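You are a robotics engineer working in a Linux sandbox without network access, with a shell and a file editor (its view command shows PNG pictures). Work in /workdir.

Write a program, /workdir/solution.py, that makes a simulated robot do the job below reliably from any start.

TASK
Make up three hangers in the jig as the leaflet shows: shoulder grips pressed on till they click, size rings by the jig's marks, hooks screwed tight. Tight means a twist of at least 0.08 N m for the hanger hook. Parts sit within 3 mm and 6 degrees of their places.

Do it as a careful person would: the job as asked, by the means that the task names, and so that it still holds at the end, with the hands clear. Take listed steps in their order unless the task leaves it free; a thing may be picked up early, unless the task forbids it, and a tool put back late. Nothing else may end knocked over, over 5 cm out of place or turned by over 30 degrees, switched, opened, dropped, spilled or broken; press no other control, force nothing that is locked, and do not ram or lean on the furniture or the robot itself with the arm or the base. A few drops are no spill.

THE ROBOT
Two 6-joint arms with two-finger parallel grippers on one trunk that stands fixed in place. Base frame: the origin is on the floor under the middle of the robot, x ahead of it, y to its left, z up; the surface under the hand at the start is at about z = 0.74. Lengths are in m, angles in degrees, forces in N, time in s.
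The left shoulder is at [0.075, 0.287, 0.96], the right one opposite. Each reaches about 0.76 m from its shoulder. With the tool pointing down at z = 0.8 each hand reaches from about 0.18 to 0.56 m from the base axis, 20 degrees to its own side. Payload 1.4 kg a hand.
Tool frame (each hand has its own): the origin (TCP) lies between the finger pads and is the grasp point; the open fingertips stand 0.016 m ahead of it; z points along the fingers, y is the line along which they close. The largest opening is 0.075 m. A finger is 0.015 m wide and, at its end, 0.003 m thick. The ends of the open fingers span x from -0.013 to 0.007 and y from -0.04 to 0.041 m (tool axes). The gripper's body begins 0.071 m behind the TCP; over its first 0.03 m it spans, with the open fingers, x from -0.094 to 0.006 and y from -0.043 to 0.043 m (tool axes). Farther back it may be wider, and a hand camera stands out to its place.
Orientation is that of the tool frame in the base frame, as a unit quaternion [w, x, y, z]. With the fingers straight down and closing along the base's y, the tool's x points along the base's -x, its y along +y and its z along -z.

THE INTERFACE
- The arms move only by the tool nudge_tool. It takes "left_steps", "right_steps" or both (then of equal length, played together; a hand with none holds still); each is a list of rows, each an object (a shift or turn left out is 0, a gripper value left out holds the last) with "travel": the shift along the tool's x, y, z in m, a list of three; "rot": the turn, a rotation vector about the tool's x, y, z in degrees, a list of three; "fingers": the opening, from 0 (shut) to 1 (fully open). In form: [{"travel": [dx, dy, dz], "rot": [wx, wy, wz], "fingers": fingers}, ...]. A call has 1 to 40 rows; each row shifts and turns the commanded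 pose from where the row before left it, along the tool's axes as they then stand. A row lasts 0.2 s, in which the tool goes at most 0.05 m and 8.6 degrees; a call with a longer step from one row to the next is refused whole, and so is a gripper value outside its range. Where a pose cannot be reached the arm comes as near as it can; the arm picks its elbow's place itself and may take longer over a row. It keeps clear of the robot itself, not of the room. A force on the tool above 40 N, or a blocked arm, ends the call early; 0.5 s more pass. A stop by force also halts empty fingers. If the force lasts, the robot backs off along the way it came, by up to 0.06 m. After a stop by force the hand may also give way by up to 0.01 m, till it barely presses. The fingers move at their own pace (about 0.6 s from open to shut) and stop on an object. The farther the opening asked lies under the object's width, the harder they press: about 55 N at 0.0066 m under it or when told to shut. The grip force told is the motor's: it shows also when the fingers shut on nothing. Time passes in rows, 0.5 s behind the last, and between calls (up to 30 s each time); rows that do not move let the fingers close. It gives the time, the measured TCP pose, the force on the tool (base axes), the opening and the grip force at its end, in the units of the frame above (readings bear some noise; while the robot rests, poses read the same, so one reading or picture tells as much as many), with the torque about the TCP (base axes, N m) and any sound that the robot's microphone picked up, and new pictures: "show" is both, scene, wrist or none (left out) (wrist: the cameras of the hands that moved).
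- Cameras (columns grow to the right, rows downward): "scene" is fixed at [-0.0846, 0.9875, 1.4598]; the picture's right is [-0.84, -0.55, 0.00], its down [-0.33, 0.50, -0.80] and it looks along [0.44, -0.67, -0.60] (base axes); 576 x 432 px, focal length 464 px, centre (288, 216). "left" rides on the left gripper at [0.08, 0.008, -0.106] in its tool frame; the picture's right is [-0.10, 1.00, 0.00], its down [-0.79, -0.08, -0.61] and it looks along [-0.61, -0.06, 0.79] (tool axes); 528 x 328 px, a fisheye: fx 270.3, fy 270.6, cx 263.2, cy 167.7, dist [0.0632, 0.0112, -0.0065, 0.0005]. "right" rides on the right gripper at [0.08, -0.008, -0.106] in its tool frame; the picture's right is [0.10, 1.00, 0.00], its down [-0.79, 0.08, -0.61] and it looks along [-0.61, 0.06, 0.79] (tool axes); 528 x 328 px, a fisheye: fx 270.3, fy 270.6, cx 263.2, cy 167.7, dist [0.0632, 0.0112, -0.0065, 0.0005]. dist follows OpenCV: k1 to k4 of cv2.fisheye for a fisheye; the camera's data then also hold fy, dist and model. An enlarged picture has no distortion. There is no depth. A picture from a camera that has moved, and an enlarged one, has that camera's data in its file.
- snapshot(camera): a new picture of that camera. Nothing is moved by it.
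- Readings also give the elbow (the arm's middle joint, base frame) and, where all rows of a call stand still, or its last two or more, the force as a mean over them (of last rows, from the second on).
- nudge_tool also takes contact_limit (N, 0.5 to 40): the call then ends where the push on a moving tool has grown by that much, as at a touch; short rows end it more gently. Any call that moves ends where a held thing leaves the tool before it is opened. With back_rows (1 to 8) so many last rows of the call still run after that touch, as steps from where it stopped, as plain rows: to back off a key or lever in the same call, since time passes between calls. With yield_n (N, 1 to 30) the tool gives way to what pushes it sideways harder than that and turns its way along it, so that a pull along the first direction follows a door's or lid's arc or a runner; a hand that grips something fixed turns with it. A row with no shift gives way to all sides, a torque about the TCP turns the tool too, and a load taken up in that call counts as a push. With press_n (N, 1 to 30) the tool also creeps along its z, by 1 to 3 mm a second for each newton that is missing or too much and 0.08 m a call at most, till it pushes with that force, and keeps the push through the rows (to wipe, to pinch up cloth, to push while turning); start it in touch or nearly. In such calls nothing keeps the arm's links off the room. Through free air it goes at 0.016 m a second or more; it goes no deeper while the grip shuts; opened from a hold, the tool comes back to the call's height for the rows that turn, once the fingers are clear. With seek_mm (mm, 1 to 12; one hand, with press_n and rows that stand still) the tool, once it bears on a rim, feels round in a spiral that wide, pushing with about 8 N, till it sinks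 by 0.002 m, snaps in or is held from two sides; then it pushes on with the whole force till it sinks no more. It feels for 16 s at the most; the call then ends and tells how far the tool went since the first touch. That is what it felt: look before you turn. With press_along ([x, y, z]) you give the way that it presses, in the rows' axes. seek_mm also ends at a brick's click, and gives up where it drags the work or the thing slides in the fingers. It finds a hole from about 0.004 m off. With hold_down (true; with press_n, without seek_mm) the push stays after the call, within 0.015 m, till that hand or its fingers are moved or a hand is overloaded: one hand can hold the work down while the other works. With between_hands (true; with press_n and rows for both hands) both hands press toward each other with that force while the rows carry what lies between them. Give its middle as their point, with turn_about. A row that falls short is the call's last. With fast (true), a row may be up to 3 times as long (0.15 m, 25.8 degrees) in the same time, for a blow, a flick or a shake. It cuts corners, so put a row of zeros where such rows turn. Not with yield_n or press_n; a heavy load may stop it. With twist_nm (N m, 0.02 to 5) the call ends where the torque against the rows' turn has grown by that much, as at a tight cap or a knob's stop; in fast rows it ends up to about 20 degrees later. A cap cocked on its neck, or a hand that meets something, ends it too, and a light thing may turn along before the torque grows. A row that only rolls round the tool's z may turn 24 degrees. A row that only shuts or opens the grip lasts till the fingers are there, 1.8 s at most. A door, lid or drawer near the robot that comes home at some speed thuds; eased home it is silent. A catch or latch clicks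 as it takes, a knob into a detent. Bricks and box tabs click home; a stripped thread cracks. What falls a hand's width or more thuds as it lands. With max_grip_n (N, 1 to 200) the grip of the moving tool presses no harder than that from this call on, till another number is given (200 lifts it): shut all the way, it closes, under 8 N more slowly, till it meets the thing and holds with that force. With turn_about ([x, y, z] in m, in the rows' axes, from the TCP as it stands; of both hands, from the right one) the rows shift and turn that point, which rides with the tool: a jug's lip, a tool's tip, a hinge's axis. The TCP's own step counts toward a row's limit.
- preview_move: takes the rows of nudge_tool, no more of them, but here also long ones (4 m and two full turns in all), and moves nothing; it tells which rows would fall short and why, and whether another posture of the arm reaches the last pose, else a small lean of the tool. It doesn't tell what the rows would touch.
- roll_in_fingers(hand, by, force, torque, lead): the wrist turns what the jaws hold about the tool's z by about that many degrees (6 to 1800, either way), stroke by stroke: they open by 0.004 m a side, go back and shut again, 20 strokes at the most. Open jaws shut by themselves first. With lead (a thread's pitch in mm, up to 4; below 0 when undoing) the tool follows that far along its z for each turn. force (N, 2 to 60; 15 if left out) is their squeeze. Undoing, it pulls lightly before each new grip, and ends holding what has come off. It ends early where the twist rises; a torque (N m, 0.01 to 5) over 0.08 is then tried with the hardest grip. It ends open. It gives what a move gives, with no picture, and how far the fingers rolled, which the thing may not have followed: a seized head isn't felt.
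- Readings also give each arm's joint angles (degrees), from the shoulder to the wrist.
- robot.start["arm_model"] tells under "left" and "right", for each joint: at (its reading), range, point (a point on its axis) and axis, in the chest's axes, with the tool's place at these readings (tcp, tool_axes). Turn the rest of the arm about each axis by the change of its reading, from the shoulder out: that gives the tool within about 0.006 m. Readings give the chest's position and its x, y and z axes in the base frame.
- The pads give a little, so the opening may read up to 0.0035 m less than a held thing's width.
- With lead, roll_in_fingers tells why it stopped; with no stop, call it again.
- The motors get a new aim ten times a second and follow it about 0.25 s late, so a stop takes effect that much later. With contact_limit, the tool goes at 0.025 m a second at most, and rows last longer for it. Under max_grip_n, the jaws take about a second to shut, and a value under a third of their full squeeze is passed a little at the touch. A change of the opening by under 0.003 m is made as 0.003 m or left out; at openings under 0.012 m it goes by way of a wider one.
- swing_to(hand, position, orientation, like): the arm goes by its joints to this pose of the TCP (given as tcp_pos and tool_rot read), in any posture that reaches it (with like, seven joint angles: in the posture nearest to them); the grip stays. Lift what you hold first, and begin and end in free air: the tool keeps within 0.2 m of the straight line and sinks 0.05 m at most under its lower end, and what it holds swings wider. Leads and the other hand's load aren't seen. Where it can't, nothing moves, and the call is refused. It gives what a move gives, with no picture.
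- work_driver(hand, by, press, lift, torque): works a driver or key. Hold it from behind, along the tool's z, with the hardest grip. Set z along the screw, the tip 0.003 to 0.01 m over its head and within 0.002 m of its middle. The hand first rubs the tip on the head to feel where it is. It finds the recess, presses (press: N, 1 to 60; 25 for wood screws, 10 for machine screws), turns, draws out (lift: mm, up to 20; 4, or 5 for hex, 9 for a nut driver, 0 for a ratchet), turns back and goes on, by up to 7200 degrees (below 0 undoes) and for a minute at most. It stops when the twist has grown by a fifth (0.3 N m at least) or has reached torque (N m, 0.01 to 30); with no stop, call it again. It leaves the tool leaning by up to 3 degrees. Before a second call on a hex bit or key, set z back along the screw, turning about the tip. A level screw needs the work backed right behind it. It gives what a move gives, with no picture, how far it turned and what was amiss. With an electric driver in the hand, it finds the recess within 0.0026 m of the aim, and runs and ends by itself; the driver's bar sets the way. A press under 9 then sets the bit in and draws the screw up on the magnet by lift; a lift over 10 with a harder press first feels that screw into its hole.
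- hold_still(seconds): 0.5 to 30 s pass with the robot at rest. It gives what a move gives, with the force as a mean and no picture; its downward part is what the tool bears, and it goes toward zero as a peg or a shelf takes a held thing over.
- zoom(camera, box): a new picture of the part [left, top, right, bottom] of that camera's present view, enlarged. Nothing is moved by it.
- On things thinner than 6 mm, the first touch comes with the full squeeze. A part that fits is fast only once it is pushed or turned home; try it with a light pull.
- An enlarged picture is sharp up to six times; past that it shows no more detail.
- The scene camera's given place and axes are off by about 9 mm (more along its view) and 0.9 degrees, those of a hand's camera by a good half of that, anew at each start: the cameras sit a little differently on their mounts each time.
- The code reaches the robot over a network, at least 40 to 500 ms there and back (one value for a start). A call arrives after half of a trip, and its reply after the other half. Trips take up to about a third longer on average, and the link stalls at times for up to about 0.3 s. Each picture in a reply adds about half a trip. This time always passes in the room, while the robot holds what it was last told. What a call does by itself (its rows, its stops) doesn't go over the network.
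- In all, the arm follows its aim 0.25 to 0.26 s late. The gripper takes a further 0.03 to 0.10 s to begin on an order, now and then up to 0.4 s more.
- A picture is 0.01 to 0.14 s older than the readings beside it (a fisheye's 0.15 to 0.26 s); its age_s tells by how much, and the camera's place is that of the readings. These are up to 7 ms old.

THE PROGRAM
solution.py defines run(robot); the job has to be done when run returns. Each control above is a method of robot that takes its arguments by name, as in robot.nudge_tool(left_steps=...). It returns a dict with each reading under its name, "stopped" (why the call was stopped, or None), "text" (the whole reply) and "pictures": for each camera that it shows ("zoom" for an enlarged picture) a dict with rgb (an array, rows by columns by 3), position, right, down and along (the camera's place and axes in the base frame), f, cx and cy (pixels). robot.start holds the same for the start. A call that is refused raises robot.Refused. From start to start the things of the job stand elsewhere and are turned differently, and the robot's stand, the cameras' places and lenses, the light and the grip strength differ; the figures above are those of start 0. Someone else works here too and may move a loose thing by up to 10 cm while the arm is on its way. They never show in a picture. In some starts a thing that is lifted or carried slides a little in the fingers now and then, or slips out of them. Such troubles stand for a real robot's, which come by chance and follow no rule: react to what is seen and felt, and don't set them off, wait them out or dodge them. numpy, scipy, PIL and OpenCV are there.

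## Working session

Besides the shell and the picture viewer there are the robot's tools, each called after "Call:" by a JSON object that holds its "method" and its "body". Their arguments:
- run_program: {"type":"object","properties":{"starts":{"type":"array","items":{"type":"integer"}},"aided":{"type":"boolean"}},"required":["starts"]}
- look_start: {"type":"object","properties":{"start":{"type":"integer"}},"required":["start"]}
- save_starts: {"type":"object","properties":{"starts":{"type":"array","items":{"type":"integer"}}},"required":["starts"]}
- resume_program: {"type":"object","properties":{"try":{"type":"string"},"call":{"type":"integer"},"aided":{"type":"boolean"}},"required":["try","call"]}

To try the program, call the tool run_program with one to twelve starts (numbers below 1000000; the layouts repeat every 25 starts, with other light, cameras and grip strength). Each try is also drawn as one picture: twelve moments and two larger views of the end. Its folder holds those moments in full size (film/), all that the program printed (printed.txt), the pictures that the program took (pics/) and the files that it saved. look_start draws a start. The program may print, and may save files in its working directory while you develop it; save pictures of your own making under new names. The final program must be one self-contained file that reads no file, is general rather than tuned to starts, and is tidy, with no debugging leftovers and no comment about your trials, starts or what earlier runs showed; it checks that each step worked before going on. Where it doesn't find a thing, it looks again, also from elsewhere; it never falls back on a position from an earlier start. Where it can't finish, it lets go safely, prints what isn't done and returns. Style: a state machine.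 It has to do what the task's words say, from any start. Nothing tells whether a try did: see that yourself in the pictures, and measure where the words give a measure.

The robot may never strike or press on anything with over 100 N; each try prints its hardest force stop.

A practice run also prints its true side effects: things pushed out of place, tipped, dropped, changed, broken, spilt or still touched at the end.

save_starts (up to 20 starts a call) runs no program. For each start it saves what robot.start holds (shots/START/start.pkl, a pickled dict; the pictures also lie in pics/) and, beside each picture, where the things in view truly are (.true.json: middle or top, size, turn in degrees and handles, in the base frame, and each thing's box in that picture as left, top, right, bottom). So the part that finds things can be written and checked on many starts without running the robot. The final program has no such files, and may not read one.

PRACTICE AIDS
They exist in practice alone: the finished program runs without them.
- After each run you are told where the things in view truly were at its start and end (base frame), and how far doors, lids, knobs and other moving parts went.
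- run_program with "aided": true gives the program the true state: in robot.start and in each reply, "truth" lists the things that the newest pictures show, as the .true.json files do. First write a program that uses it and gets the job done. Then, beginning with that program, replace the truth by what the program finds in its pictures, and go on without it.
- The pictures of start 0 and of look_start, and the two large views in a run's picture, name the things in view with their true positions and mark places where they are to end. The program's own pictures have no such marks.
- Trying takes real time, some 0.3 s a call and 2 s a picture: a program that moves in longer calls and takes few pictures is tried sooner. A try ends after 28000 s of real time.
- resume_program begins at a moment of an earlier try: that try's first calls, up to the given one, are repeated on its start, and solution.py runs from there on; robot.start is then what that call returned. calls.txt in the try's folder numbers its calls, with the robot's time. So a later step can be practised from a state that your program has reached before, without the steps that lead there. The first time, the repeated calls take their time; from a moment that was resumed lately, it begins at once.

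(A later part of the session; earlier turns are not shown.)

```bash
cd /workdir && cat src/i_handling.py
```

```text
# ---------------------------------------------------------------- taking and putting

def take(cell, arm, thing, grasp):
    """Comes down on a thing by sight, grips it and lifts it."""
    cell.park(cell.other(arm))
    arm.fingers(grasp.width + FINGER_ROOM)
    cell.travel(arm, arm.joints(backed(thing.pose @ grasp.pose, HOVER + 0.02 * (thing.kind == 'hook'))))
    for doubt, height in ((6, 14 * MM), (2, 5 * MM), (1, 0.0)):
        if not sight(cell, arm, thing, doubt, doubt, focus(thing, thing.pose @ grasp.pose)):
            raise Trouble(f'the {thing.kind} is not where it was', thing)
        arm.glide(backed(thing.pose @ grasp.pose, height))
        arm.relax()
    arm.settle(thing.pose @ grasp.pose, np.ones(6))
    off_centre = step_between(thing.pose @ grasp.pose, arm.tool)
    arm.fingers(0)
    arm.rest()
    NOTE('gripped', arm, thing, off_centre)
    if abs(arm.gap - grasp.width + 1.3 * MM) > min(3 * MM, grasp.width / 3):
        raise Trouble(f'the fingers did not get the {thing.kind}', thing)
    arm.load, arm.held_gap = thing, arm.gap
    arm.hold = inverse(grasp.pose @ from_step(off_centre * [1, 0, 1, 0, 1, 0]))
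    arm.glide(raised(arm.tool, HOVER))
    arm.relax()
    sight_load(cell, arm)


def let_go(arm, room=FINGER_ROOM):
    """Opens the fingers and draws them clear."""
    arm.load = None
    arm.fingers(arm.gap + room)
    arm.glide(backed(arm.tool, HOVER), 0.25)
    arm.relax()


def hover_over(cell, arm, pose):
    """Brings the load to a centimetre over a pose, with looks at jig and load; tells whether the load was seen."""
    cell.park(cell.other(arm))
    for height in (28 * MM, 11 * MM):
        cell.travel(arm, arm.joints(raised(pose @ inverse(arm.hold), height)))
        register(cell, arm)
        seen = sight_load(cell, arm)
    return seen


def put_down(cell, arm, spot):
    """Sets the load on the table."""
    thing = arm.load
    hover_over(cell, arm, spot.pose)
    tool, point = spot.pose @ inverse(arm.hold), carry(arm.hold, thing.shape.middle)
    arm.line_up(tool, np.array([2, 2, 1, 0.7, 0.7, 2]), point)
    arm.lower(point, carry(tool, point)[2] - 3 * MM)
    landed, thing.pose = thing.pose, shift(z=TABLE) @ thing.stance
    thing.slide_to(landed)
    let_go(arm)
    if not sight(cell, arm, thing, 3, 3, focus(thing, tool)):
        raise Trouble(f'the {thing.kind} did not stay where it was put', thing)


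def eyes_on(cell, arm, point):
    """This arm, and the other one too if it can bring its camera to see a point from the side."""
    helper, own_ray = cell.other(arm), point - (arm.tool @ arm.camera)[:3, 3]
    if not cell.move_to_side_view(helper, point + np.array([[0, 0, 2], [0, 0, 8]]) * MM, own_ray):
        return [arm]
    register(cell, helper)
    return [arm, helper]


def height_over(thing, pose):
    """How high (mm) a thing stands over a pose; endless if it is beside it."""
    offset = carry(inverse(pose), thing.pose[:3, 3])
    return offset[2] / MM if np.linalg.norm(offset[:2]) < 3.5 * MM else np.inf


def seen_height(cell, arm, thing, spot):
    """How high (mm) the camera, from where it is, shows a part over its spot; endless if it is not seen there."""
    pose = thing.pose
    try:
        turn = rz(heading(spot.pose[:3, :3].T @ pose[:3, 0]))
        home = sight_at_spot(cell, [arm], thing, spot, turn, (0.7, 0.7, 2, 1, 1, 5))
        NOTE('depth', thing, home)
        return height_over(thing, home)
    except Unseen:
        return np.inf
    finally:
        thing.pose = pose


def aim_load(cell, eyes, spot, height, tolerance):
    """Lines the load up by sight, so that lowering brings it to this height over its spot. Gives the spot as seen."""
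    arm = eyes[0]
    for attempt in range(4):
        home = sight_at_spot(cell, eyes, arm.load, spot)
        goal, point = raised(home, height) @ inverse(arm.hold), arm.hold[:3, 3]
        NOTE('miss', arm, goal, point)
        if attempt == 3 or (attempt and (abs(arm.landing_miss(goal, point)) < 1.5 * tolerance).all()):
            return home
        arm.line_up(goal, tolerance, point)


def lower_in(cell, eyes, spot):
    """Lowers the load into its spot and tells whether it went in; if not, it is lifted out again."""
    arm, (stages, release, _, _) = eyes[0], FITTINGS[eyes[0].load.kind]
    for touch, tolerance, depth in stages:
        home = aim_load(cell, eyes, spot, touch * MM, np.array(tolerance))
        arm.lower(arm.hold[:3, 3], home[2, 3] + depth * MM)
    for next_height in (depth - 2, stages[0][0] + 10):
        with contextlib.suppress(Unseen):
            home = sight_at_spot(cell, eyes, arm.load, spot)
        NOTE('depth', arm.load, home)
        if height_over(arm.load, home) < (touch + release) / 2:
            return True
        arm.lower(arm.hold[:3, 3], home[2, 3] + next_height * MM)
    return False


def set_on(cell, arm, spot):
    """Sets the load on the thing that takes it, watched from two sides, and lets go."""
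    thing = arm.load
    stages, _, rest, room = FITTINGS[thing.kind]
    entry = raised(spot.pose, stages[0][0] * MM)
    if not hover_over(cell, arm, entry):
        raise Trouble(f'the {thing.kind} does not sit well in the fingers')
    eyes = eyes_on(cell, arm, entry[:3, 3] + [0, 0, 0.03 * (thing.kind == 'bar')])
    if not any(lower_in(cell, eyes, spot) for _ in range(3)):
        raise Trouble(f'the {thing.kind} does not go on')
    offset = rz(heading(spot.pose[:3, :3].T @ thing.pose[:3, 0])) @ shift(z=rest * MM)
    let_go(arm, room * MM)
    home = sight_at_spot(cell, eyes, thing, spot, offset, (1, 1, 3, 2, 2, 2))
    NOTE('depth', thing, home)
    if height_over(thing, home) > rest + 4.5:
        raise Trouble(f'the {thing.kind} did not stay in its spot')


# ---------------------------------------------------------------- pressing a grip on

CLICK_FORCE, MOST_FORCE, MOST_DEFLECTION = 16, 22, 8.2


def pressing_pose(top, azimuth, tilt, lean):
    """The tool pose, its lowest fingertip point and the force per newton downward that press on a grip's top."""
    tool, outward = aimed(azimuth, tilt), rz(azimuth)[:3, 0]
    tip = FINGER_TIP[carry(tool, FINGER_TIP)[:, 2].argmin()]
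    return shift(*(top - outward * lean * 6 * MM - carry(tool, tip))) @ tool, tip, outward * lean - [0, 0, 1]


def plan_pressing(cell, grip, top):
    """The arm, and the arguments of `pressing_pose`, with which the soft joints give least."""
    choices, costs = [], []
    for arm, turn, tilt, lean in itertools.product(cell.arms, range(-60, 61, 20), range(-10, 61, 10), (0, 0.15, 0.3, 0.45)):
        way = heading(top - arm_base(arm.hand)) + turn, tilt, lean
        tool, tip, force = pressing_pose(top, *way)
        cost = tool_costs(arm, tool) + (lean / 0.5) ** 2 + (tilt / 60) ** 2 + 0.3 * arm.parked
        if np.isfinite(cost):
            choices.append((arm, way, tool))
            costs.append(cost + (abs(arm.deflection(arm.joints(tool), force * CLICK_FORCE, tip)).max() / 7) ** 4)
    for arm, way, tool in [choices[k] for k in cheapest(np.array(costs) * cell.random.uniform(1, 1.1, len(costs)), 100)]:
        if hand_is_free(cell, arm, tool, 0.0, grip):
            return arm, way
    raise Trouble('no arm can press on the grip')


def press(cell, grip, spot):
    """Presses on a grip that stands in its notch with the shut fingertips, harder and harder. Gives the arm used."""
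    top, standing = np.array([0, 0, GRIP_HEIGHT]), shift(z=FITTINGS['grip'].rest * MM)
    arm, way = plan_pressing(cell, grip, carry(spot.pose @ standing, top))
    cell.park(cell.other(arm))
    arm.fingers(0)
    cell.travel(arm, arm.joints(raised(pressing_pose(carry(spot.pose @ standing, top), *way)[0], 25 * MM)))
    register(cell, arm)
    home = sight_at_spot(cell, [arm], grip, spot, standing, (1, 1, 2, 2, 2, 2))
    tool, tip, force = pressing_pose(carry(grip.pose, top), *way)
    arm.glide(raised(tool, 11 * MM))
    arm.line_up(tool, np.array([0.7, 1, 1, 3, 3, 3]), tip)
    arm.heard = ''
    arm.lower(tip, carry(tool, tip)[2] - 4 * MM)
    for newtons in range(4, MOST_FORCE + 1, 3):
        push = arm.deflection(arm.q, force * newtons, tip)
        if arm.heard or abs(push).max() > MOST_DEFLECTION:
            break
        arm.drive([arm.q + push], 0.5, dwell=2)
        NOTE('press', arm, newtons, push, carry(inverse(home) @ arm.tool, tip))
    arm.relax()
    for _ in range(2):
        if not arm.heard:
            arm.lean_on(force * MOST_FORCE, 5)
            NOTE('press', arm, 0, push, carry(inverse(home) @ arm.tool, tip))
    if not arm.synced:
        arm.sync(1.5)
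    arm.glide(raised(arm.tool, HOVER))
    arm.relax()
    return arm


def press_home(cell, grip, spot):
    """Presses a grip till it clicks; one that stays silent through three presses must be seen to be home already."""
    for _ in range(3):
        arm = press(cell, grip, spot)
        if arm.heard:
            return
    if seen_height(cell, arm, grip, spot) > 0.7:
        raise Trouble('the grip did not click home')


# ---------------------------------------------------------------- screwing a hook on

STROKE, SHORTEST_STROKE, MOST_STROKES = 180, 35, 16


def screwing_pose(apex, ahead, turn):
    """The tool pose with this way of the fingers that pinches the top of a loop which has this heading."""
    closing, pose = unit(np.cross(ahead, rz(turn)[:3, 0])), shift(*apex)
    pose[:3, :3] = np.c_[np.cross(closing, ahead), closing, ahead]
    return pose @ shift(*-PAD)


def plan_screwing(cell, hook, apex):
    """The arm, the most upright way of its fingers, and the heading at which its strokes end."""
    choices, costs = [], []
    for arm, turn, tilt, end in itertools.product(cell.arms, range(-40, 41, 20), range(0, 66, 5), (62, 72, 82)):
        azimuth = heading(apex - arm_base(arm.hand)) + turn
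        ahead, turns = aimed(azimuth, tilt)[:3, 2], azimuth + end + np.linspace(0, STROKE + SHORTEST_STROKE, 9)
        tools = np.array([screwing_pose(apex, ahead, turn) for turn in turns])
        choices.append((arm, ahead, turns[0], tools))
        costs.append(strain(arm.model.rough_joints(tools)).max() + (tilt / 35) ** 2)
    for arm, ahead, end, tools in [choices[k] for k in cheapest(np.array(costs), 60)]:
        if all(hand_is_free(cell, arm, tool, 24 * MM, hook) for tool in tools):
            return arm, ahead, end
    raise Trouble('no arm can turn the hook')


def screw_tight(cell, hook, spot):
    """Turns a hook that stands on its stud by half turns, till it pries the pinching fingers apart or stays behind."""
    axis = shift(*spot.pose[:3, 3])
    spot, top = spot._replace(pose=axis), np.array([0, 0, LOOP_HEIGHT + LOOP_RADIUS])
    offset = shift(z=np.clip(hook.pose[2, 3] - axis[2, 3], 0, 4 * MM)) @ rz(heading(hook.pose[:3, 0]))
    arm, ahead, end = plan_screwing(cell, hook, carry(axis @ offset, top))
    back = ahead * (0.025 + LOOP_RADIUS * (1 + ahead[2]))

    def arc(point, first, last):
        return [arm.joints(screwing_pose(point, ahead, turn)) for turn in np.linspace(first, last, 2 + int(abs(last - first) / 10))]

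    cell.park(cell.other(arm))
    arm.fingers(24 * MM)
    at, pried, pinched = end + STROKE / 2, False, False
    cell.travel(arm, arm.joints(screwing_pose(carry(axis @ offset, top) - back, ahead, at)))
    for _ in range(MOST_STROKES):
        register(cell, arm)
        home = sight_at_spot(cell, [arm], hook, spot, offset, (0.7, 0.7, 1.5, 1, 1, 15))
        NOTE('depth', hook, home)
        height, turn = height_over(hook, home), heading(hook.pose[:3, 0])
        if height > 8:
            raise Trouble('the hook is off its stud')
        if height < 2.2 and (pried or pinched and wrap(turn - end, STROKE) > SHORTEST_STROKE - 5):
            return
        offset = shift(z=np.clip(height, 0, 4) * MM) @ rz(turn)
        apex, start = carry(axis @ offset, top) - [0, 0, MM], end + SHORTEST_STROKE + (turn - end - SHORTEST_STROKE) % STROKE
        arm.move(arc(apex - back, at, start))
        arm.glide(screwing_pose(apex, ahead, start))
        arm.settle(screwing_pose(apex, ahead, start), np.array([1, 1, 1.5, 2, 2, 2]), PAD, 5)
        arm.fingers(0, 14 / -ahead[2])
        arm.rest()
        for first, at in itertools.pairwise(np.linspace(start, end, 2 + int((start - end) / 24))):
            arm.move(arc(apex, first, at)[1:], 0.8, slack=9)
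            NOTE('turned', arm, at - end)
            pried, pinched = arm.gap > 8 * MM, arm.gap > 2.5 * MM
            if pried:
                break
        arm.relax()
        offset = offset @ rz(at - start + 15 * pried)
        arm.fingers(24 * MM)
        arm.glide(screwing_pose(apex - back, ahead, at))
        arm.move(arc(apex - back, at, end + STROKE / 2))
        arm.relax()
        at = end + STROKE / 2
    raise Trouble('the hook does not get tight')
```

```bash
cd /workdir && cat src/e_arm.py
```

```text
# ---------------------------------------------------------------- driving an arm

FRICTION, LOAD_FRICTION = np.array([0.22, 0.38, 0.75, 0.55, 0.63, 0.6]), np.array([0, 0.085, 0, 0.2, 0, 0])
NUDGE_SCATTER = np.array([0.06, 0.08, 0.1, 0.06, 0.05, 0.05])
STIFFNESS = np.array([80, 80, 80, 10, 10, 10]) * DEG
FULL_GAP = 0.075
SHOULDER = np.eye(6)[1]
PARKED = np.array([-35, -25, 95, 60, 90, 0.0])


class Trouble(Exception):
    """A step did not go as planned; `lost` is a thing whose place is no longer known."""

    def __init__(self, text, lost=None):
        super().__init__(text)
        self.lost = lost


class Unseen(Trouble):
    """The cameras do not show a thing where it should be."""


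def best_nudge(slope, miss):
    """The joint changes that best undo a miss, given that each joint that moves lands a little off."""
    choices = []
    for used in itertools.product((0.0, 1.0), repeat=6):
        part = slope * used
        change = np.linalg.solve(part.T @ part + 0.05 * np.eye(6), part.T @ miss)
        choices.append((((miss - part @ change) ** 2).sum() + ((part * NUDGE_SCATTER) ** 2).sum(), change))
    return min(choices[1:], key=lambda choice: choice[0])[1]


class Arm:
    """One arm: its readings, its calibration, and moves planned in joint space."""

    def __init__(self, robot, hand):
        self.robot, self.hand = robot, hand
        self.model, self.camera = Calibration(hand), camera_mount(hand)
        self.q, self.trend = np.delete(robot.start[hand + '_joint angles'], 2), np.zeros(6)
        self.aim, self.synced, self.stickiness = self.q, False, np.zeros((2, 6))
        self.lens, self.tone = View(robot.start['pictures'][hand]), np.zeros(3)
        self.load, self.hold, self.held_gap, self.heard = None, None, 0.0, ''
        self.read(robot.start)

    def read(self, reply):
        """Takes in a reply; the joint and pose readings together are finer than either."""
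        q = np.delete(reply[self.hand + '_joint angles'], 2)
        miss = reply[self.hand + '_tcp_pos'] - forward(q, self.hand)[:3, 3]
        slope = jacobian(q, self.hand)[:3]
        q = q + slope.T @ np.linalg.solve(slope @ slope.T + np.eye(3) * (2.5 * MM) ** 2, miss)
        change = q - self.q
        self.trend = np.clip(self.trend + change / 0.15, -1, 1)
        self.model.fade(abs(change).max())
        self.q, self.gap = q, reply[self.hand + '_finger_gap']
        self.heard += str(reply.get('heard') or '')
        if reply.get('stopped'):
            self.aim, self.synced = self.q, False
        if self.load is not None:
            self.load.pose = self.tool @ self.hold
            if self.gap < self.held_gap / 2:
                lost, self.load = self.load, None
                raise Trouble(f'the {lost.kind} slipped out of the fingers', lost)

    @property
    def tool(self):
        return self.model.tool(self.q, self.trend)

    @property
    def parked(self):
        return abs(self.q - PARKED).max() < 5

    def joints(self, pose):
        return self.model.joints(pose, self.trend)

    def friction(self, q):
        """How far each joint trails its command in this posture."""
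        return FRICTION + LOAD_FRICTION * abs(gravity_torques(q, self.hand))

    def rest(self):
        self.read(self.robot.hold_still(seconds=0.5))

    def sync(self, lift=0.0):
        """Makes the commanded pose known again by naming it outright, with the shoulder lifted by some degrees."""
        pose = forward(self.q - SHOULDER * lift, self.hand)
        x, y, z, w = Rotation.from_matrix(pose[:3, :3]).as_quat()
        with contextlib.suppress(self.robot.Refused):
            self.read(self.robot.swing_to(hand=self.hand, position=pose[:3, 3].tolist(), orientation=[w, x, y, z],
                                          like=np.insert(self.q, 2, 0).tolist()))
            self.aim, self.synced = joints_for(pose, self.hand), True

    def _call(self, rows, **options):
        reply = self.robot.nudge_tool(**{self.hand + '_steps': rows}, **options)
        NOTE('call', self, reply)
        self.read(reply)
        if reply['stopped']:
            raise Trouble(f'the {self.hand} arm was stopped: {reply["stopped"]}')

    def drive(self, aims, pace=1.0, dwell=0):
        """Commands these joint angles in turn. Pace 1 is full speed; `dwell` adds rows at rest."""
        if not np.isfinite(aims).all():
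            raise Trouble(f'the {self.hand} arm cannot reach that far')
        rows, pose = [], forward(self.aim, self.hand)
        for aim in aims:
            speeds = np.array([jacobian(q, self.hand) @ (aim - self.aim) for q in np.linspace(self.aim, aim, 7)])
            size = max((np.linalg.norm(speeds.reshape(-1, 2, 3), axis=2) / [0.04, 7 * DEG]).max(),
                       abs(aim - self.aim).max() / 6)
            for q in np.linspace(self.aim, aim, int(size / pace) + 2)[1:]:
                last, pose = pose, forward(q, self.hand)
                step = step_between(last, pose)
                rows.append({'travel': step[:3].tolist(), 'rot': (step[3:] / DEG).tolist()})
            self.aim = np.array(aim, float)
        rows += [{}] * dwell
        for first in range(0, len(rows), 40):
            self._call(rows[first:first + 40])

    def move(self, path, pace=1.0, slack=5.0):
        """Takes the joints along a path, each aimed ahead by what friction will hold it back."""
        aims = [q + self.friction(q) * np.clip((q - last) / 0.15, -1, 1) for last, q in zip([self.q, *path], path)]
        self.drive(aims, pace)
        if abs(self.q - path[-1]).max() > slack:
            self.aim, self.synced = self.q, False
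            raise Trouble(f'the {self.hand} arm did not arrive')

    def glide(self, goal, pace=0.4):
        """Takes the tool to a pose in a straight line."""
        start = self.tool
        step = step_between(start, goal)
        count = int(max(np.linalg.norm(step[:3]) / (8 * MM), np.linalg.norm(step[3:]) / (4 * DEG))) + 1
        self.move([self.joints(start @ from_step(step * (k + 1) / count)) for k in range(count)], pace)

    def relax(self):
        """Commands the present posture, so that no joint creeps on."""
        self.drive([self.q])

    def nudge(self, change):
        """Pushes joints just past their friction and lets go again; learns how hard to push."""
        start, way, joints = self.q, np.sign(change), np.arange(6)
        side, friction = (way > 0).astype(int), self.friction(start)
        self.drive([start + change + way * (friction + self.stickiness[side, joints])] * 3 + [start + change])
        NOTE('nudge', self, start, change)
        short = np.clip(way * (start + change - self.q), -0.4, 0.4)
        stuck = abs(self.q - start) < 0.4 * abs(change)
        self.stickiness[side, joints] += 0.3 * short + 0.06 * stuck
        self.stickiness = np.clip(self.stickiness, -friction, 1.0)

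    def _miss(self, q, goal, point):
        """The shift of a point that rides with the tool, and the turn, from a posture to a goal; in the room's axes."""
        tool = self.model.tool(q, self.trend)
        return np.r_[carry(goal, point) - carry(tool, point), tool[:3, :3] @ step_between(tool, goal)[3:]]

    def _slope(self, q, point):
        return jacobian(q, self.hand, carry(forward(q, self.hand), point))

    def settle(self, goal, tolerance, point=np.zeros(3), tries=8):
        """Nudges single joints till the tool has the goal pose, within a tolerance (mm, degrees) at the point."""
        scale = MM_DEG * tolerance
        for _ in range(tries):
            miss = self._miss(self.q, goal, point) / scale
            if abs(miss).max() <= 1:
                break
            self.nudge(best_nudge(self._slope(self.q, point) / scale[:, None], miss))

    def landing(self, point, height):
        """The readings at which the shoulder alone brings a point that rides with the tool to this height."""
        q = self.q
        for _ in range(3):
            q = q + SHOULDER * (height - carry(self.model.tool(q, self.trend), point)[2]) / self._slope(q, point)[2, 1]
        return q

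    def landing_miss(self, goal, point):
        return self._miss(self.landing(point, carry(goal, point)[2]), goal, point) / MM_DEG

    def line_up(self, goal, tolerance, point, tries=14):
        """Hovers a centimetre over the goal pose, so that the shoulder alone would lower the tool onto it."""
        floor = carry(goal, point)[2]
        for attempt in range(tries):
            miss, q = self.landing_miss(goal, point) / tolerance, self.landing(point, floor)
            slope, change = self._slope(q, point), np.zeros(6)
            if abs(miss).max() > 1:
                level = slope - np.outer(slope[:, 1], slope[2] / slope[2, 1])
                change = best_nudge(level / (MM_DEG * tolerance)[:, None], miss) * (1 - SHOULDER)
            height = carry(self.tool, point)[2] + slope[2] @ change - floor
            if not 5 * MM < height < 16 * MM:
                change = change + SHOULDER * (10.5 * MM - height) / slope[2, 1]
            if not change.any():
                break
            self.nudge(change)
        NOTE('lined', attempt, self.landing_miss(goal, point))

    def lower(self, point, height):
        """Brings a point that rides with the tool to this height by the shoulder alone."""
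        q = self.landing(point, height)
        self.drive([q + SHOULDER * self.friction(q) * np.sign(q - self.q)], 0.06, dwell=2)
        self.relax()

    def deflection(self, q, force, point):
        """How far beyond a posture the command must lie for a blocked point of the tool to push with a force."""
        spring = self._slope(q, point)[:3].T @ force / DEG / STIFFNESS
        return spring + np.clip(spring, -self.friction(q), self.friction(q))

    def lean_on(self, force, seconds):
        """Has the robot itself press with a force."""
        self._call([{}] * round(seconds / 0.2), press_n=float(np.linalg.norm(force)), hold_down=True,
                   press_along=(unit(force) @ self.tool[:3, :3]).tolist())
        self.aim, self.synced = self.q, False

    def fingers(self, gap, force=200):
        self._call([{'fingers': float(np.clip(gap / FULL_GAP, 0, 1))}], max_grip_n=force)

    def _picture(self, point, radius):
        if point is None:
            return self.robot.snapshot(camera=self.hand)['pictures'][self.hand]
        local = carry(inverse(self.tool @ self.camera), point)
        half = np.clip(self.lens.focal[0] * np.arctan2(radius, np.linalg.norm(local)), 40, 163)
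        middle = np.clip(self.lens.pixels(local), half, np.array(self.lens.rgb.shape[1::-1]) - half)
        box = np.r_[middle - half, middle + half].round().astype(int).tolist()
        return self.robot.zoom(camera=self.hand, box=box)['pictures']['zoom']

    def look(self, point=None, radius=0.0):
        """A picture from the hand's camera at rest: whole, or enlarged about a ball in the room."""
        for _ in range(3):
            view = View(self._picture(point, radius), self.tone)
            crept = step_between(view.pose, forward(self.q, self.hand) @ camera_mount(self.hand))[3:]
            if np.linalg.norm(crept) < 0.22 * DEG:
                break
            NOTE('crept', np.linalg.norm(crept) / DEG)
            self.rest()
        view.pose = self.tool @ self.camera
        return view

    def find_camera(self, view):
        """Finds the camera's true place on the hand from where it sees the fingers."""
        view.pose, outline = camera_mount(self.hand), finger_outline(self.gap)
        fits = []
        for depth in (-10 * MM, 0, 10 * MM):
            guess = shift(*view.pose[:3, 2] * depth)
            for middle, offset in best_shifts(view, outline, guess, (), 45, 2):
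                start = shift(*(view.rays(middle + offset) - view.rays(middle)) * (0.13 + depth)) @ guess
                fits.append(Fit(outline, [view], np.eye(4), [8 * MM] * 3 + [0.5 * DEG] * 3, (), (6, 4, 2), start))
        best = max(fits, key=lambda fit: fit.support)
        if best.support > 0.7:
            self.camera = inverse(best.pose) @ view.pose
        return best.support > 0.7

    def screen(self):
        """The hand as something that hides part of its own picture."""
        return hand_shape(round(self.gap / MM), False), self.tool

    def body(self):
        """The arm and its hand as placed shapes; none while it is parked out of the way."""
        if self.parked:
            return []
        links = self.model.links(self.q)
        return [(hand_shape(round(self.gap / MM)), links[-1])] + [(shape, links[k]) for k, shape in LIMBS.items()]
```

```bash
cd /workdir && cat src/j_job.py src/z_run.py dev/h.py
```

```text
# ---------------------------------------------------------------- the job

State = enum.Enum('State', 'WAKE LOCATE SURVEY READ_MARKS CHOOSE PICK DELIVER FASTEN INSPECT RECOVER GIVE_UP FINISH DONE')
# Per kind, in the leaflet's order: the height of its place over the bar's feet, its turns there, how far askew
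# it may be set on where the arm is short of reach, and its places along a bar.
SEATS = {'bar': (0.0, (0, 180), [0], [0.0]),
         'grip': (GRIP_SEAT, (0, 180), [0, -4, 4], [NOTCH_MIDDLE, -NOTCH_MIDDLE]),
         'ring': (BAR_HEIGHT, range(0, 360, 20), [0], [0.0]),
         'hook': (STUD_HEIGHT - THREAD_DEPTH, range(0, 360, 15), [0], [0.0])}
JIG_LOOKOUTS = [(0.49, 0.2), (0.42, 0.25), (0.6, 0.15), (0.52, -0.1), (0.52, 0.45)]
OVERVIEWS = [(-0.05, -0.38), (-0.14, -0.12), (-0.05, 0.38), (-0.15, 0.1), (0.08, -0.3), (-0.15, -0.5), (-0.15, 0.3),
             (0.08, 0.5), (0.08, -0.52), (0.08, 0.28), (-0.15, 0.55), (0.1, 0.0)]
MOST_SETBACKS, MOST_INSPECTIONS = 12, 2


class Place:
    """Where one part of a hanger is to end, and how far that has got."""

    def __init__(self, kind, slot, along):
        self.kind, self.slot, self.along, self.thing, self.done = kind, slot, along, None, False

    def __str__(self):
        side = f'{"left" if self.along > 0 else "right"} ' if self.along else ''
        return f'the {side}{self.kind} of the {("near", "middle", "far")[self.slot]} hanger'


class Job:
    """The state machine: each state is a method that does its work and returns the next state."""

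    def __init__(self, robot):
        self.cell, self.marks, self.tied = Cell(robot), None, []
        self.places = [Place(kind, slot, along) for kind in SEATS for slot in (2, 1, 0) for along in SEATS[kind][3]]
        self.transfer, self.failed, self.last_seen = None, [], []
        self.setbacks, self.inspections = 0, 0

    def work(self, state):
        while state is not State.DONE:
            NOTE('state', self, state)
            try:
                state = getattr(self, state.name.lower())()
            except (Trouble, self.cell.robot.Refused) as trouble:
                state = self.after_trouble(state, trouble)

    def after_trouble(self, state, trouble):
        print(f'{state.name}: {trouble}')
        self.setbacks += 2 if state is State.FASTEN else 1
        self.failed += [self.transfer] * (state in (State.PICK, State.DELIVER))
        self.forget(getattr(trouble, 'lost', None))
        if state in (State.GIVE_UP, State.FINISH):
            return State.FINISH if state is State.GIVE_UP else State.DONE
        return State.RECOVER if self.setbacks < MOST_SETBACKS else State.GIVE_UP

    def forget(self, lost):
        """Drops a thing from what is known; a hook missing from the holder puts all of the holder in doubt."""
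        if lost is None:
            return
        gone = [lost]
        for holder in self.cell.of_kind('holder'):
            hooks = [part_at(self.cell, 'hook', foot) for foot in peg_feet(holder)]
            gone += [holder, *hooks] * (lost in hooks)
        self.cell.things = [thing for thing in self.cell.things if thing not in gone]
        self.last_seen = [lost.middle[:2]]
        for place in self.places:
            if place.thing is lost:
                place.thing, place.done = None, False

    @property
    def place(self):
        """The place that is being worked on."""
        return next((place for place in self.places if not place.done), None)

    def spots(self, place):
        height, turns, skews, _ = SEATS[place.kind]
        pose = self.cell.jig.pose @ shift(SLOTS[place.slot], place.along, REST_HEIGHT + height)
        bar = next(other.thing for other in self.places if other.slot == place.slot)
        return [Spot(pose @ rz(turn + skew), self.cell.jig if place.kind == 'bar' else bar, abs(skew) / 10)
                for skew in skews for turn in turns]

    def spot_taken(self, place):
        return min((spot for spot in self.spots(place) if not spot.cost),
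                   key=lambda spot: angle_between(spot.pose[:3, 0], place.thing.pose[:3, 0]))

    def colour(self, place):
        return self.marks[place.slot] if place.kind == 'ring' else KINDS[place.kind].colours[0]

    def missing(self):
        return [kind for kind in ('holder', *SEATS) if lacks(self.cell, kind)]

    def wake(self):
        """Finds each camera's place on its hand, and takes the arms out of the way."""
        for arm in self.cell.arms:
            arm.sync()
            found = arm.find_camera(arm.lens)
            arm.move([PARKED])
            arm.relax()
            if not (found or arm.find_camera(arm.look())):
                print(f'the {arm.hand} camera does not show its fingers well')
        return State.CHOOSE

    def locate(self):
        """Finds the jig with each arm's camera."""
        cell = self.cell
        for arm in [arm for arm in cell.arms if arm not in self.tied]:
            points = ([cell.jig.middle[:2]] if cell.jig else []) + JIG_LOOKOUTS
            if not any(cell.move_to_vantage(arm, np.r_[point, TABLE], 0.44, 30) and look_for_jig(cell, arm)
                       for point in points):
                raise Trouble(f'the {arm.hand} camera does not find the jig')
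            self.tied.append(arm)
        return State.CHOOSE

    def sweep(self, kinds):
        """Looks over the table from one place after another, till all things of these kinds are known."""
        cell = self.cell
        for point in self.last_seen + [cell.jig.middle[:2] + offset for offset in OVERVIEWS]:
            if not set(kinds) & set(self.missing()):
                break
            point = np.r_[point + cell.random.normal(0, 0.01 * self.setbacks, 2), TABLE]
            arm = next((arm for arm in cell.by_nearness(point) if cell.move_to_vantage(arm, point, 0.34, 15)), None)
            if arm:
                register(cell, arm)
                look_for_parts(cell, arm, kinds, bool(self.last_seen))

    def views_of(self, kind, point, steep, turns):
        """While a kind is missing, brings one camera after another to see a point, and yields its arm."""
        for turn, arm in itertools.product(turns, self.cell.by_nearness(point)):
            if kind in self.missing() and self.cell.move_to_vantage(arm, point, 0.26, steep, turn):
                yield arm

    def survey(self):
        """Looks for what is missing: on the table, on the holder, and in the place that is being worked on."""
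        cell, place = self.cell, self.place
        self.sweep(['holder', 'bar', 'ring', 'grip'])
        for holder in cell.of_kind('holder'):
            for arm in self.views_of('hook', holder.middle + [0, 0, 0.04], 50, (0, 45, -45)):
                sight(cell, arm, holder, 3, 3)
                for foot in sorted(peg_feet(holder), key=lambda foot: np.linalg.norm(foot[:3, 3] - arm.tool[:3, 3])):
                    look_at_spot(cell, arm, Thing('hook', foot))
        if self.last_seen and place:
            pose = raised(self.spots(place)[0].pose, FITTINGS[place.kind].rest * MM)
            guess = Thing(place.kind, pose, self.colour(place))
            for arm in self.views_of(place.kind, guess.middle, 40, (0, 40)):
                register(cell, arm)
                look_at_spot(cell, arm, guess)
        self.sweep(['hook'])
        if self.missing():
            raise Trouble(f'not all are found: {", ".join(self.missing())}')
        return State.CHOOSE

    def read_marks(self):
        """Reads which colour the jig marks for each slot; the close looks also tie both arms to the jig."""
        cell, patches = self.cell, collections.defaultdict(list)
        for arm, look in itertools.product(cell.arms, ((0.3, 55, 25), (0.27, 20, -25), (0.25, 65, -15))):
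            if cell.move_to_vantage(arm, cell.jig.middle, *look) and register(cell, arm):
                for colour, places in mark_patches(arm.look(cell.jig.middle, 0.13), cell.screens(), cell.jig).items():
                    patches[colour] += places.tolist()
        NOTE('marks', patches)
        across = {colour: np.median(places) for colour, places in patches.items() if len(places) > 100}
        if len(across) < len(SLOTS) or np.diff(sorted(across.values())).min() < 0.04:
            raise Trouble('the marks of the jig are not clear')
        self.marks = sorted(across, key=across.get)
        return State.CHOOSE

    def choose(self):
        """Decides what comes next, by what is known and what is done."""
        cell, place = self.cell, self.place
        if len(self.tied) < len(cell.arms):
            return State.LOCATE
        if any(arm.load for arm in cell.arms):
            return State.DELIVER
        if self.missing():
            return State.SURVEY
        if self.marks is None:
            return State.READ_MARKS
        if place is None:
            return State.INSPECT
        place.thing = place.thing or part_at(cell, place.kind, self.spots(place)[0].pose)
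        if place.thing:
            return State.FASTEN
        loose = [thing for thing in cell.of_kind(place.kind)
                 if thing.colour == self.colour(place) and all(other.thing is not thing for other in self.places)]
        self.transfer = next_transfer(cell, loose, self.spots(place), self.failed)
        return State.PICK

    def pick(self):
        take(self.cell, self.transfer.arm, self.transfer.thing, self.transfer.grasp)
        return State.DELIVER

    def deliver(self):
        """Brings the load to its place, or to where it waits for another grasp."""
        cell, (thing, arm, _, stop, final) = self.cell, self.transfer
        hopeless = sum(old is self.transfer for old in self.failed) >= 2
        spot = None if hopeless else spot_for_load(cell, arm, self.spots(self.place) if final else [stop])
        if spot and final:
            set_on(cell, arm, spot)
            self.place.thing = thing
            return State.FASTEN
        self.lay_down(arm, spot)
        self.failed, self.setbacks = [old for old in self.failed if old.thing is not thing], self.setbacks + 1
        return State.CHOOSE if self.setbacks < MOST_SETBACKS else State.GIVE_UP

    def lay_down(self, arm, spot=None, searches=(waiting_spots, spots_as_held)):
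        for search in searches:
            spot = spot or spot_for_load(self.cell, arm, search(self.cell, arm.load))
        if spot is None:
            raise Trouble(f'there is no spot for the {arm.load.kind}')
        (set_on if spot.anchor else put_down)(self.cell, arm, spot)

    def fasten(self):
        """Presses a grip home or screws a hook tight; bars and rings are done once they sit."""
        place, spot = self.place, self.spot_taken(self.place)
        if place.kind == 'hook':
            screw_tight(self.cell, place.thing, spot)
        else:
            if place.kind == 'grip':
                press_home(self.cell, place.thing, spot)
            place.thing.pose = spot.pose
        place.done, self.setbacks = True, 0
        return State.CHOOSE

    def inspect(self):
        """Looks the hangers over from several sides; a part that is not seen in its place is taken up again."""
        cell, unseen, middle = self.cell, self.places, self.cell.jig.middle + [0, 0, 0.06]
        for arm, look in itertools.product(cell.by_nearness(middle), ((0.3, 35, 0), (0.3, 40, 45), (0.3, 40, -45))):
            if unseen and cell.move_to_vantage(arm, middle, *look) and register(cell, arm):
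                unseen = [place for place in unseen if seen_height(cell, arm, place.thing, self.spot_taken(place)) > 2.5]
        self.inspections += 1
        for place in unseen:
            print(f'INSPECT: {place} is not seen in its place')
            place.done = False
            self.forget(place.thing if place.kind in ('bar', 'ring') else None)
        return State.CHOOSE if unseen and self.inspections < MOST_INSPECTIONS else State.FINISH

    def recover(self):
        """Gets the hands out of touch, whatever they were doing."""
        for arm in self.cell.arms:
            arm.rest()
            if not arm.synced:
                arm.sync()
            if not arm.parked:
                if not arm.load:
                    arm.fingers(arm.gap + 10 * MM)
                arm.move([lifted(arm, arm.q, HOVER)], 0.3)
                arm.relax()
        return State.CHOOSE

    def give_up(self):
        """Lets go safely of what the hands hold."""
        self.recover()
        for arm in self.cell.arms:
            if arm.load:
                self.lay_down(arm, searches=[spots_as_held])
        return State.FINISH

    def finish(self):
        """Tells what is not done, and takes the hands away."""
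        undone = [str(place) for place in self.places if not place.done]
        print('Not done: ' + ', '.join(undone) if undone else 'All three hangers are made up.')
        for arm in self.cell.arms:
            self.cell.park(arm)
        return State.DONE


def run(robot):
    Job(robot).work(State.WAKE)
# dev harness (never part of the final program)
import os,json,io,glob,traceback,re,resource
DBG={'n':0,'log':None,'t0':time.process_time(),'truth':None}
MESS=None; STOP=None; RESUME=None; VERBOSE=False
def log(*a):
    if DBG['log'] is None: DBG['log']=open('log.txt','a')
    print(*a,file=DBG['log'],flush=True)
def fmt(v,d=1): return ' '.join(f'{x:.{d}f}' for x in v)
def off(a,b): return fmt(step_between(a,b)/MM_DEG)
def tilt_of(T): return f'{angle_between(T[:3,2],[0,0,-1]):.0f}'
class Stop(BaseException): pass
def NOTE(tag,*a):
    if tag=='call':
        arm,r=a
        if r.get('heard'): log('  HEARD',r['heard'],'call',arm.robot.n)
        odd=[l for l in r['text'].split('\n') if not l.startswith(('clock','left_','right_','chest')) and 'joints allow' not in l]
        key=re.sub(r'[-\d.]+','#',' '.join(odd)); DBG[key]=DBG.get(key,0)+1
        if (DBG[key]<=1 and odd and odd!=['']) or (DBG[key]<12 and re.search('short|clear|slip|left the|not ',key)): log('  TEXT',arm.robot.n,' '.join(odd)[:300],'| q',fmt(arm.q,0))
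        if r['stopped']: log('  STOPPED',r['stopped'],'call',arm.robot.n,'|',r['text'][:200])
    elif tag=='fit':
        arm,thing,views,fit=a; ns=[]
        for view in views:
            DBG['n']+=1; n=DBG['n']; ns.append(n)
            im=view.rgb[:,:,::-1].copy()
            P=carry(fit.pose,thing.shape.outline(carry(inverse(fit.pose),view.pose[:3,3]))[0]); P=P[unhidden(view,P,())]
            uv=np.round(view.project(P)).astype(int); im[uv[:,1],uv[:,0]]=(0,255,0) if fit.good else (0,0,255)
            cv2.putText(im,f'{n} {thing.kind} {fit.support:.2f} {fit.share:.2f}',(4,16),0,.55,(0,255,255),2); cv2.imwrite(f'o{n:03d}.jpg',im,[1,92])
        d=step_between(thing.pose,fit.pose); d=np.r_[thing.pose[:3,:3]@d[:3],thing.pose[:3,:3]@d[3:]]/MM_DEG
        log(f'  o{",".join(map(str,ns))} c{arm.robot.n} {arm.hand[0]} {thing.kind}{"*" if thing is arm.load else ""} {fit.support:.2f}/{fit.count}/{fit.share:.2f}/{fit.surprise:.0f}{"" if fit.good else " BAD"} | {fmt(d)}')
    elif tag=='state':
        job,state=a; robot=job.cell.robot; extra=''
        if state is State.PICK:
            t=job.transfer; extra=f'{t.thing.kind} at {fmt(t.thing.pose[:2,3],3)} {t.arm.hand} w{t.grasp.width/MM:.0f} {"final" if t.final else "relay"} tilt {tilt_of(t.thing.pose@t.grasp.pose)}>{tilt_of(t.spot.pose@t.grasp.pose)}'
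        log(f'{state.name} call {robot.n} cpu {time.process_time()-DBG["t0"]:.0f} [{job.place}] {extra}')
        if state in(State.CHOOSE,State.FASTEN,State.DELIVER): save(job,state,f'ck{robot.n}.pkl')
        if STOP and eval(STOP): raise Stop
        if MESS and state is State.CHOOSE and job.marks and 'messed' not in DBG and job.place.kind=='bar' and job.place.slot==2 and eval(MESS):
            DBG['messed']=1; mess(job)
    elif tag=='crept': pass
    elif tag=='nudge':
        if VERBOSE: log('   want',fmt(a[2],2),'| got',fmt(a[0].q-a[1],2),'| stick',fmt(a[0].stickiness.ravel(),1))
    elif tag=='gripped': log('  gap',round(a[0].gap/MM,1),'off',fmt(a[2]/MM_DEG),'q',fmt(a[0].q,0))
    elif tag=='miss': log('  miss',fmt(a[0].landing_miss(a[1],a[2]),2),'q',fmt(a[0].q,0))
    elif tag=='lined': log('  lined',a[0],fmt(a[1],2))
    elif tag=='depth': log('  depth',off(a[1],a[0].pose))
    elif tag=='press': log('  press',a[1],f'{abs(a[2]).max():.1f}',fmt(a[3]/MM),a[0].heard)
    elif tag=='turned': log(f'  turned {a[1]:.0f} gap {a[0].gap/MM:.1f} lag',fmt(a[0].aim-a[0].q))
    elif tag=='marks': log('  marks',{c:(len(p),round(np.median(p)/MM) if p else None) for c,p in a[0].items()})
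    else: log(' ',tag,*a)
def mess(job):
    cell=job.cell; gone=[]
    def tip(thing,axis):
        goals=table_spots(cell,thing,[(resting(thing.shape,from_step(np.r_[0,0,0,axis*73*DEG])@thing.pose),0.0)],0.03)
        c,t=plan_route(cell,thing,goals,[],[])
        log('MESS tip',thing.kind,c)
        if not t: return
        take(cell,t.arm,thing,t.grasp); put_down(cell,t.arm,spot_for_load(cell,t.arm,goals))
        log('MESS now',fmt(thing.pose[2,:3]),fmt(thing.middle,3))
    def drop(thing):
        goals=[s._replace(pose=raised(s.pose,0.02)) for s in table_spots(cell,thing,[(rx(20),0.0)],0.07)]
        c,t=plan_route(cell,thing,goals,[],[])
        log('MESS drop',thing.kind,c)
        if not t: return
        take(cell,t.arm,thing,t.grasp); cell.travel(t.arm,t.arm.joints(t.spot.pose@inverse(t.arm.hold))); let_go(t.arm); log('MESS at',fmt(thing.middle,3))
    grips=cell.of_kind('grip'); ring=cell.of_kind('ring')[0]; hook=cell.of_kind('hook')[1]
    for f,thing in [(lambda g:tip(g,g.pose[:3,1]),grips[0]),(lambda g:(tip(g,g.pose[:3,1]),tip(g,g.pose[:3,1])),grips[1]),(lambda g:tip(g,g.pose[:3,0]),grips[2]),(lambda g:tip(g,g.pose[:3,1]),ring),(drop,hook)]:
        try: f(thing)
        except Trouble as e: log('MESS trouble',e); job.recover()
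        gone.append(thing)
    for thing in gone: job.forget(thing)
    log('MESS done')
def shared(robot): return {'robot':robot,**{k:v.shape for k,v in KINDS.items()},**{k:v for k,v in globals().items() if isinstance(v,type) and k[0].isupper() and k not in('Rotation','ConvexHull')}}
def save(job,state,name):
    ids={id(v):k for k,v in shared(job.cell.robot).items()}
    class P(pickle.Pickler):
        def persistent_id(s,o):
            if id(o) in ids: return ids[id(o)]
            if isinstance(o,View): return 'lens:'+[a.hand for a in job.cell.arms if a.lens is o][0]
        def reducer_override(s,o):
            if isinstance(o,(Transfer,Grasp,Spot)): return type(o),tuple(o)
            return NotImplemented
    with open(name,'wb') as f: P(f).dump((job,state.name,job.cell.robot.n))
    if not os.path.exists('lens.pkl'): pickle.dump({a.hand:vars(a.lens) for a in job.cell.arms},open('lens.pkl','wb'))
def load(robot,path):
    sh=shared(robot); lenses=pickle.load(open(os.path.dirname(path)+'/lens.pkl','rb'))
    class U(pickle.Unpickler):
        def persistent_load(s,k):
            if k.startswith('lens:'): v=View.__new__(View); vars(v).update(lenses[k[5:]]); return v
            return sh[k]
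    return U(open(path,'rb')).load()
class Counting:
    def __init__(s,robot,n=0): s.r,s.n,s.start,s.Refused=robot,n,robot.start,robot.Refused
    def __getattr__(s,name):
        def call(**k): out=getattr(s.r,name)(**k); s.n+=1; return out
        return call
_print=print
def print(*a,**k):
    key='P'+str(a[0]); DBG[key]=DBG.get(key,0)+1
    if 'file' in k: _print(*a,**k)
    elif DBG[key]==1: _print(' '.join(map(str,a))[:900 if 'Traceback' in key else 70])
    if 'file' not in k: log('!!',*a)
def run(robot):
    robot=Counting(robot)
    if robot.start['clock']>1:
        job,name,robot.n=load(robot,RESUME); state=State[name]
    else: job,state=Job(robot),State.WAKE
    try: job.work(state)
    except Stop: pass
    except Exception: print(traceback.format_exc()[-900:])
    pickle.dump([(t.kind,t.colour,t.pose) for t in [job.cell.jig]+job.cell.things if t],open('things.pkl','wb'))
    print('calls',robot.n,'cpu',round(time.process_time()-DBG['t0']),'done',sum(p.done for p in job.places),'MB',resource.getrusage(0).ru_maxrss//1024)
```

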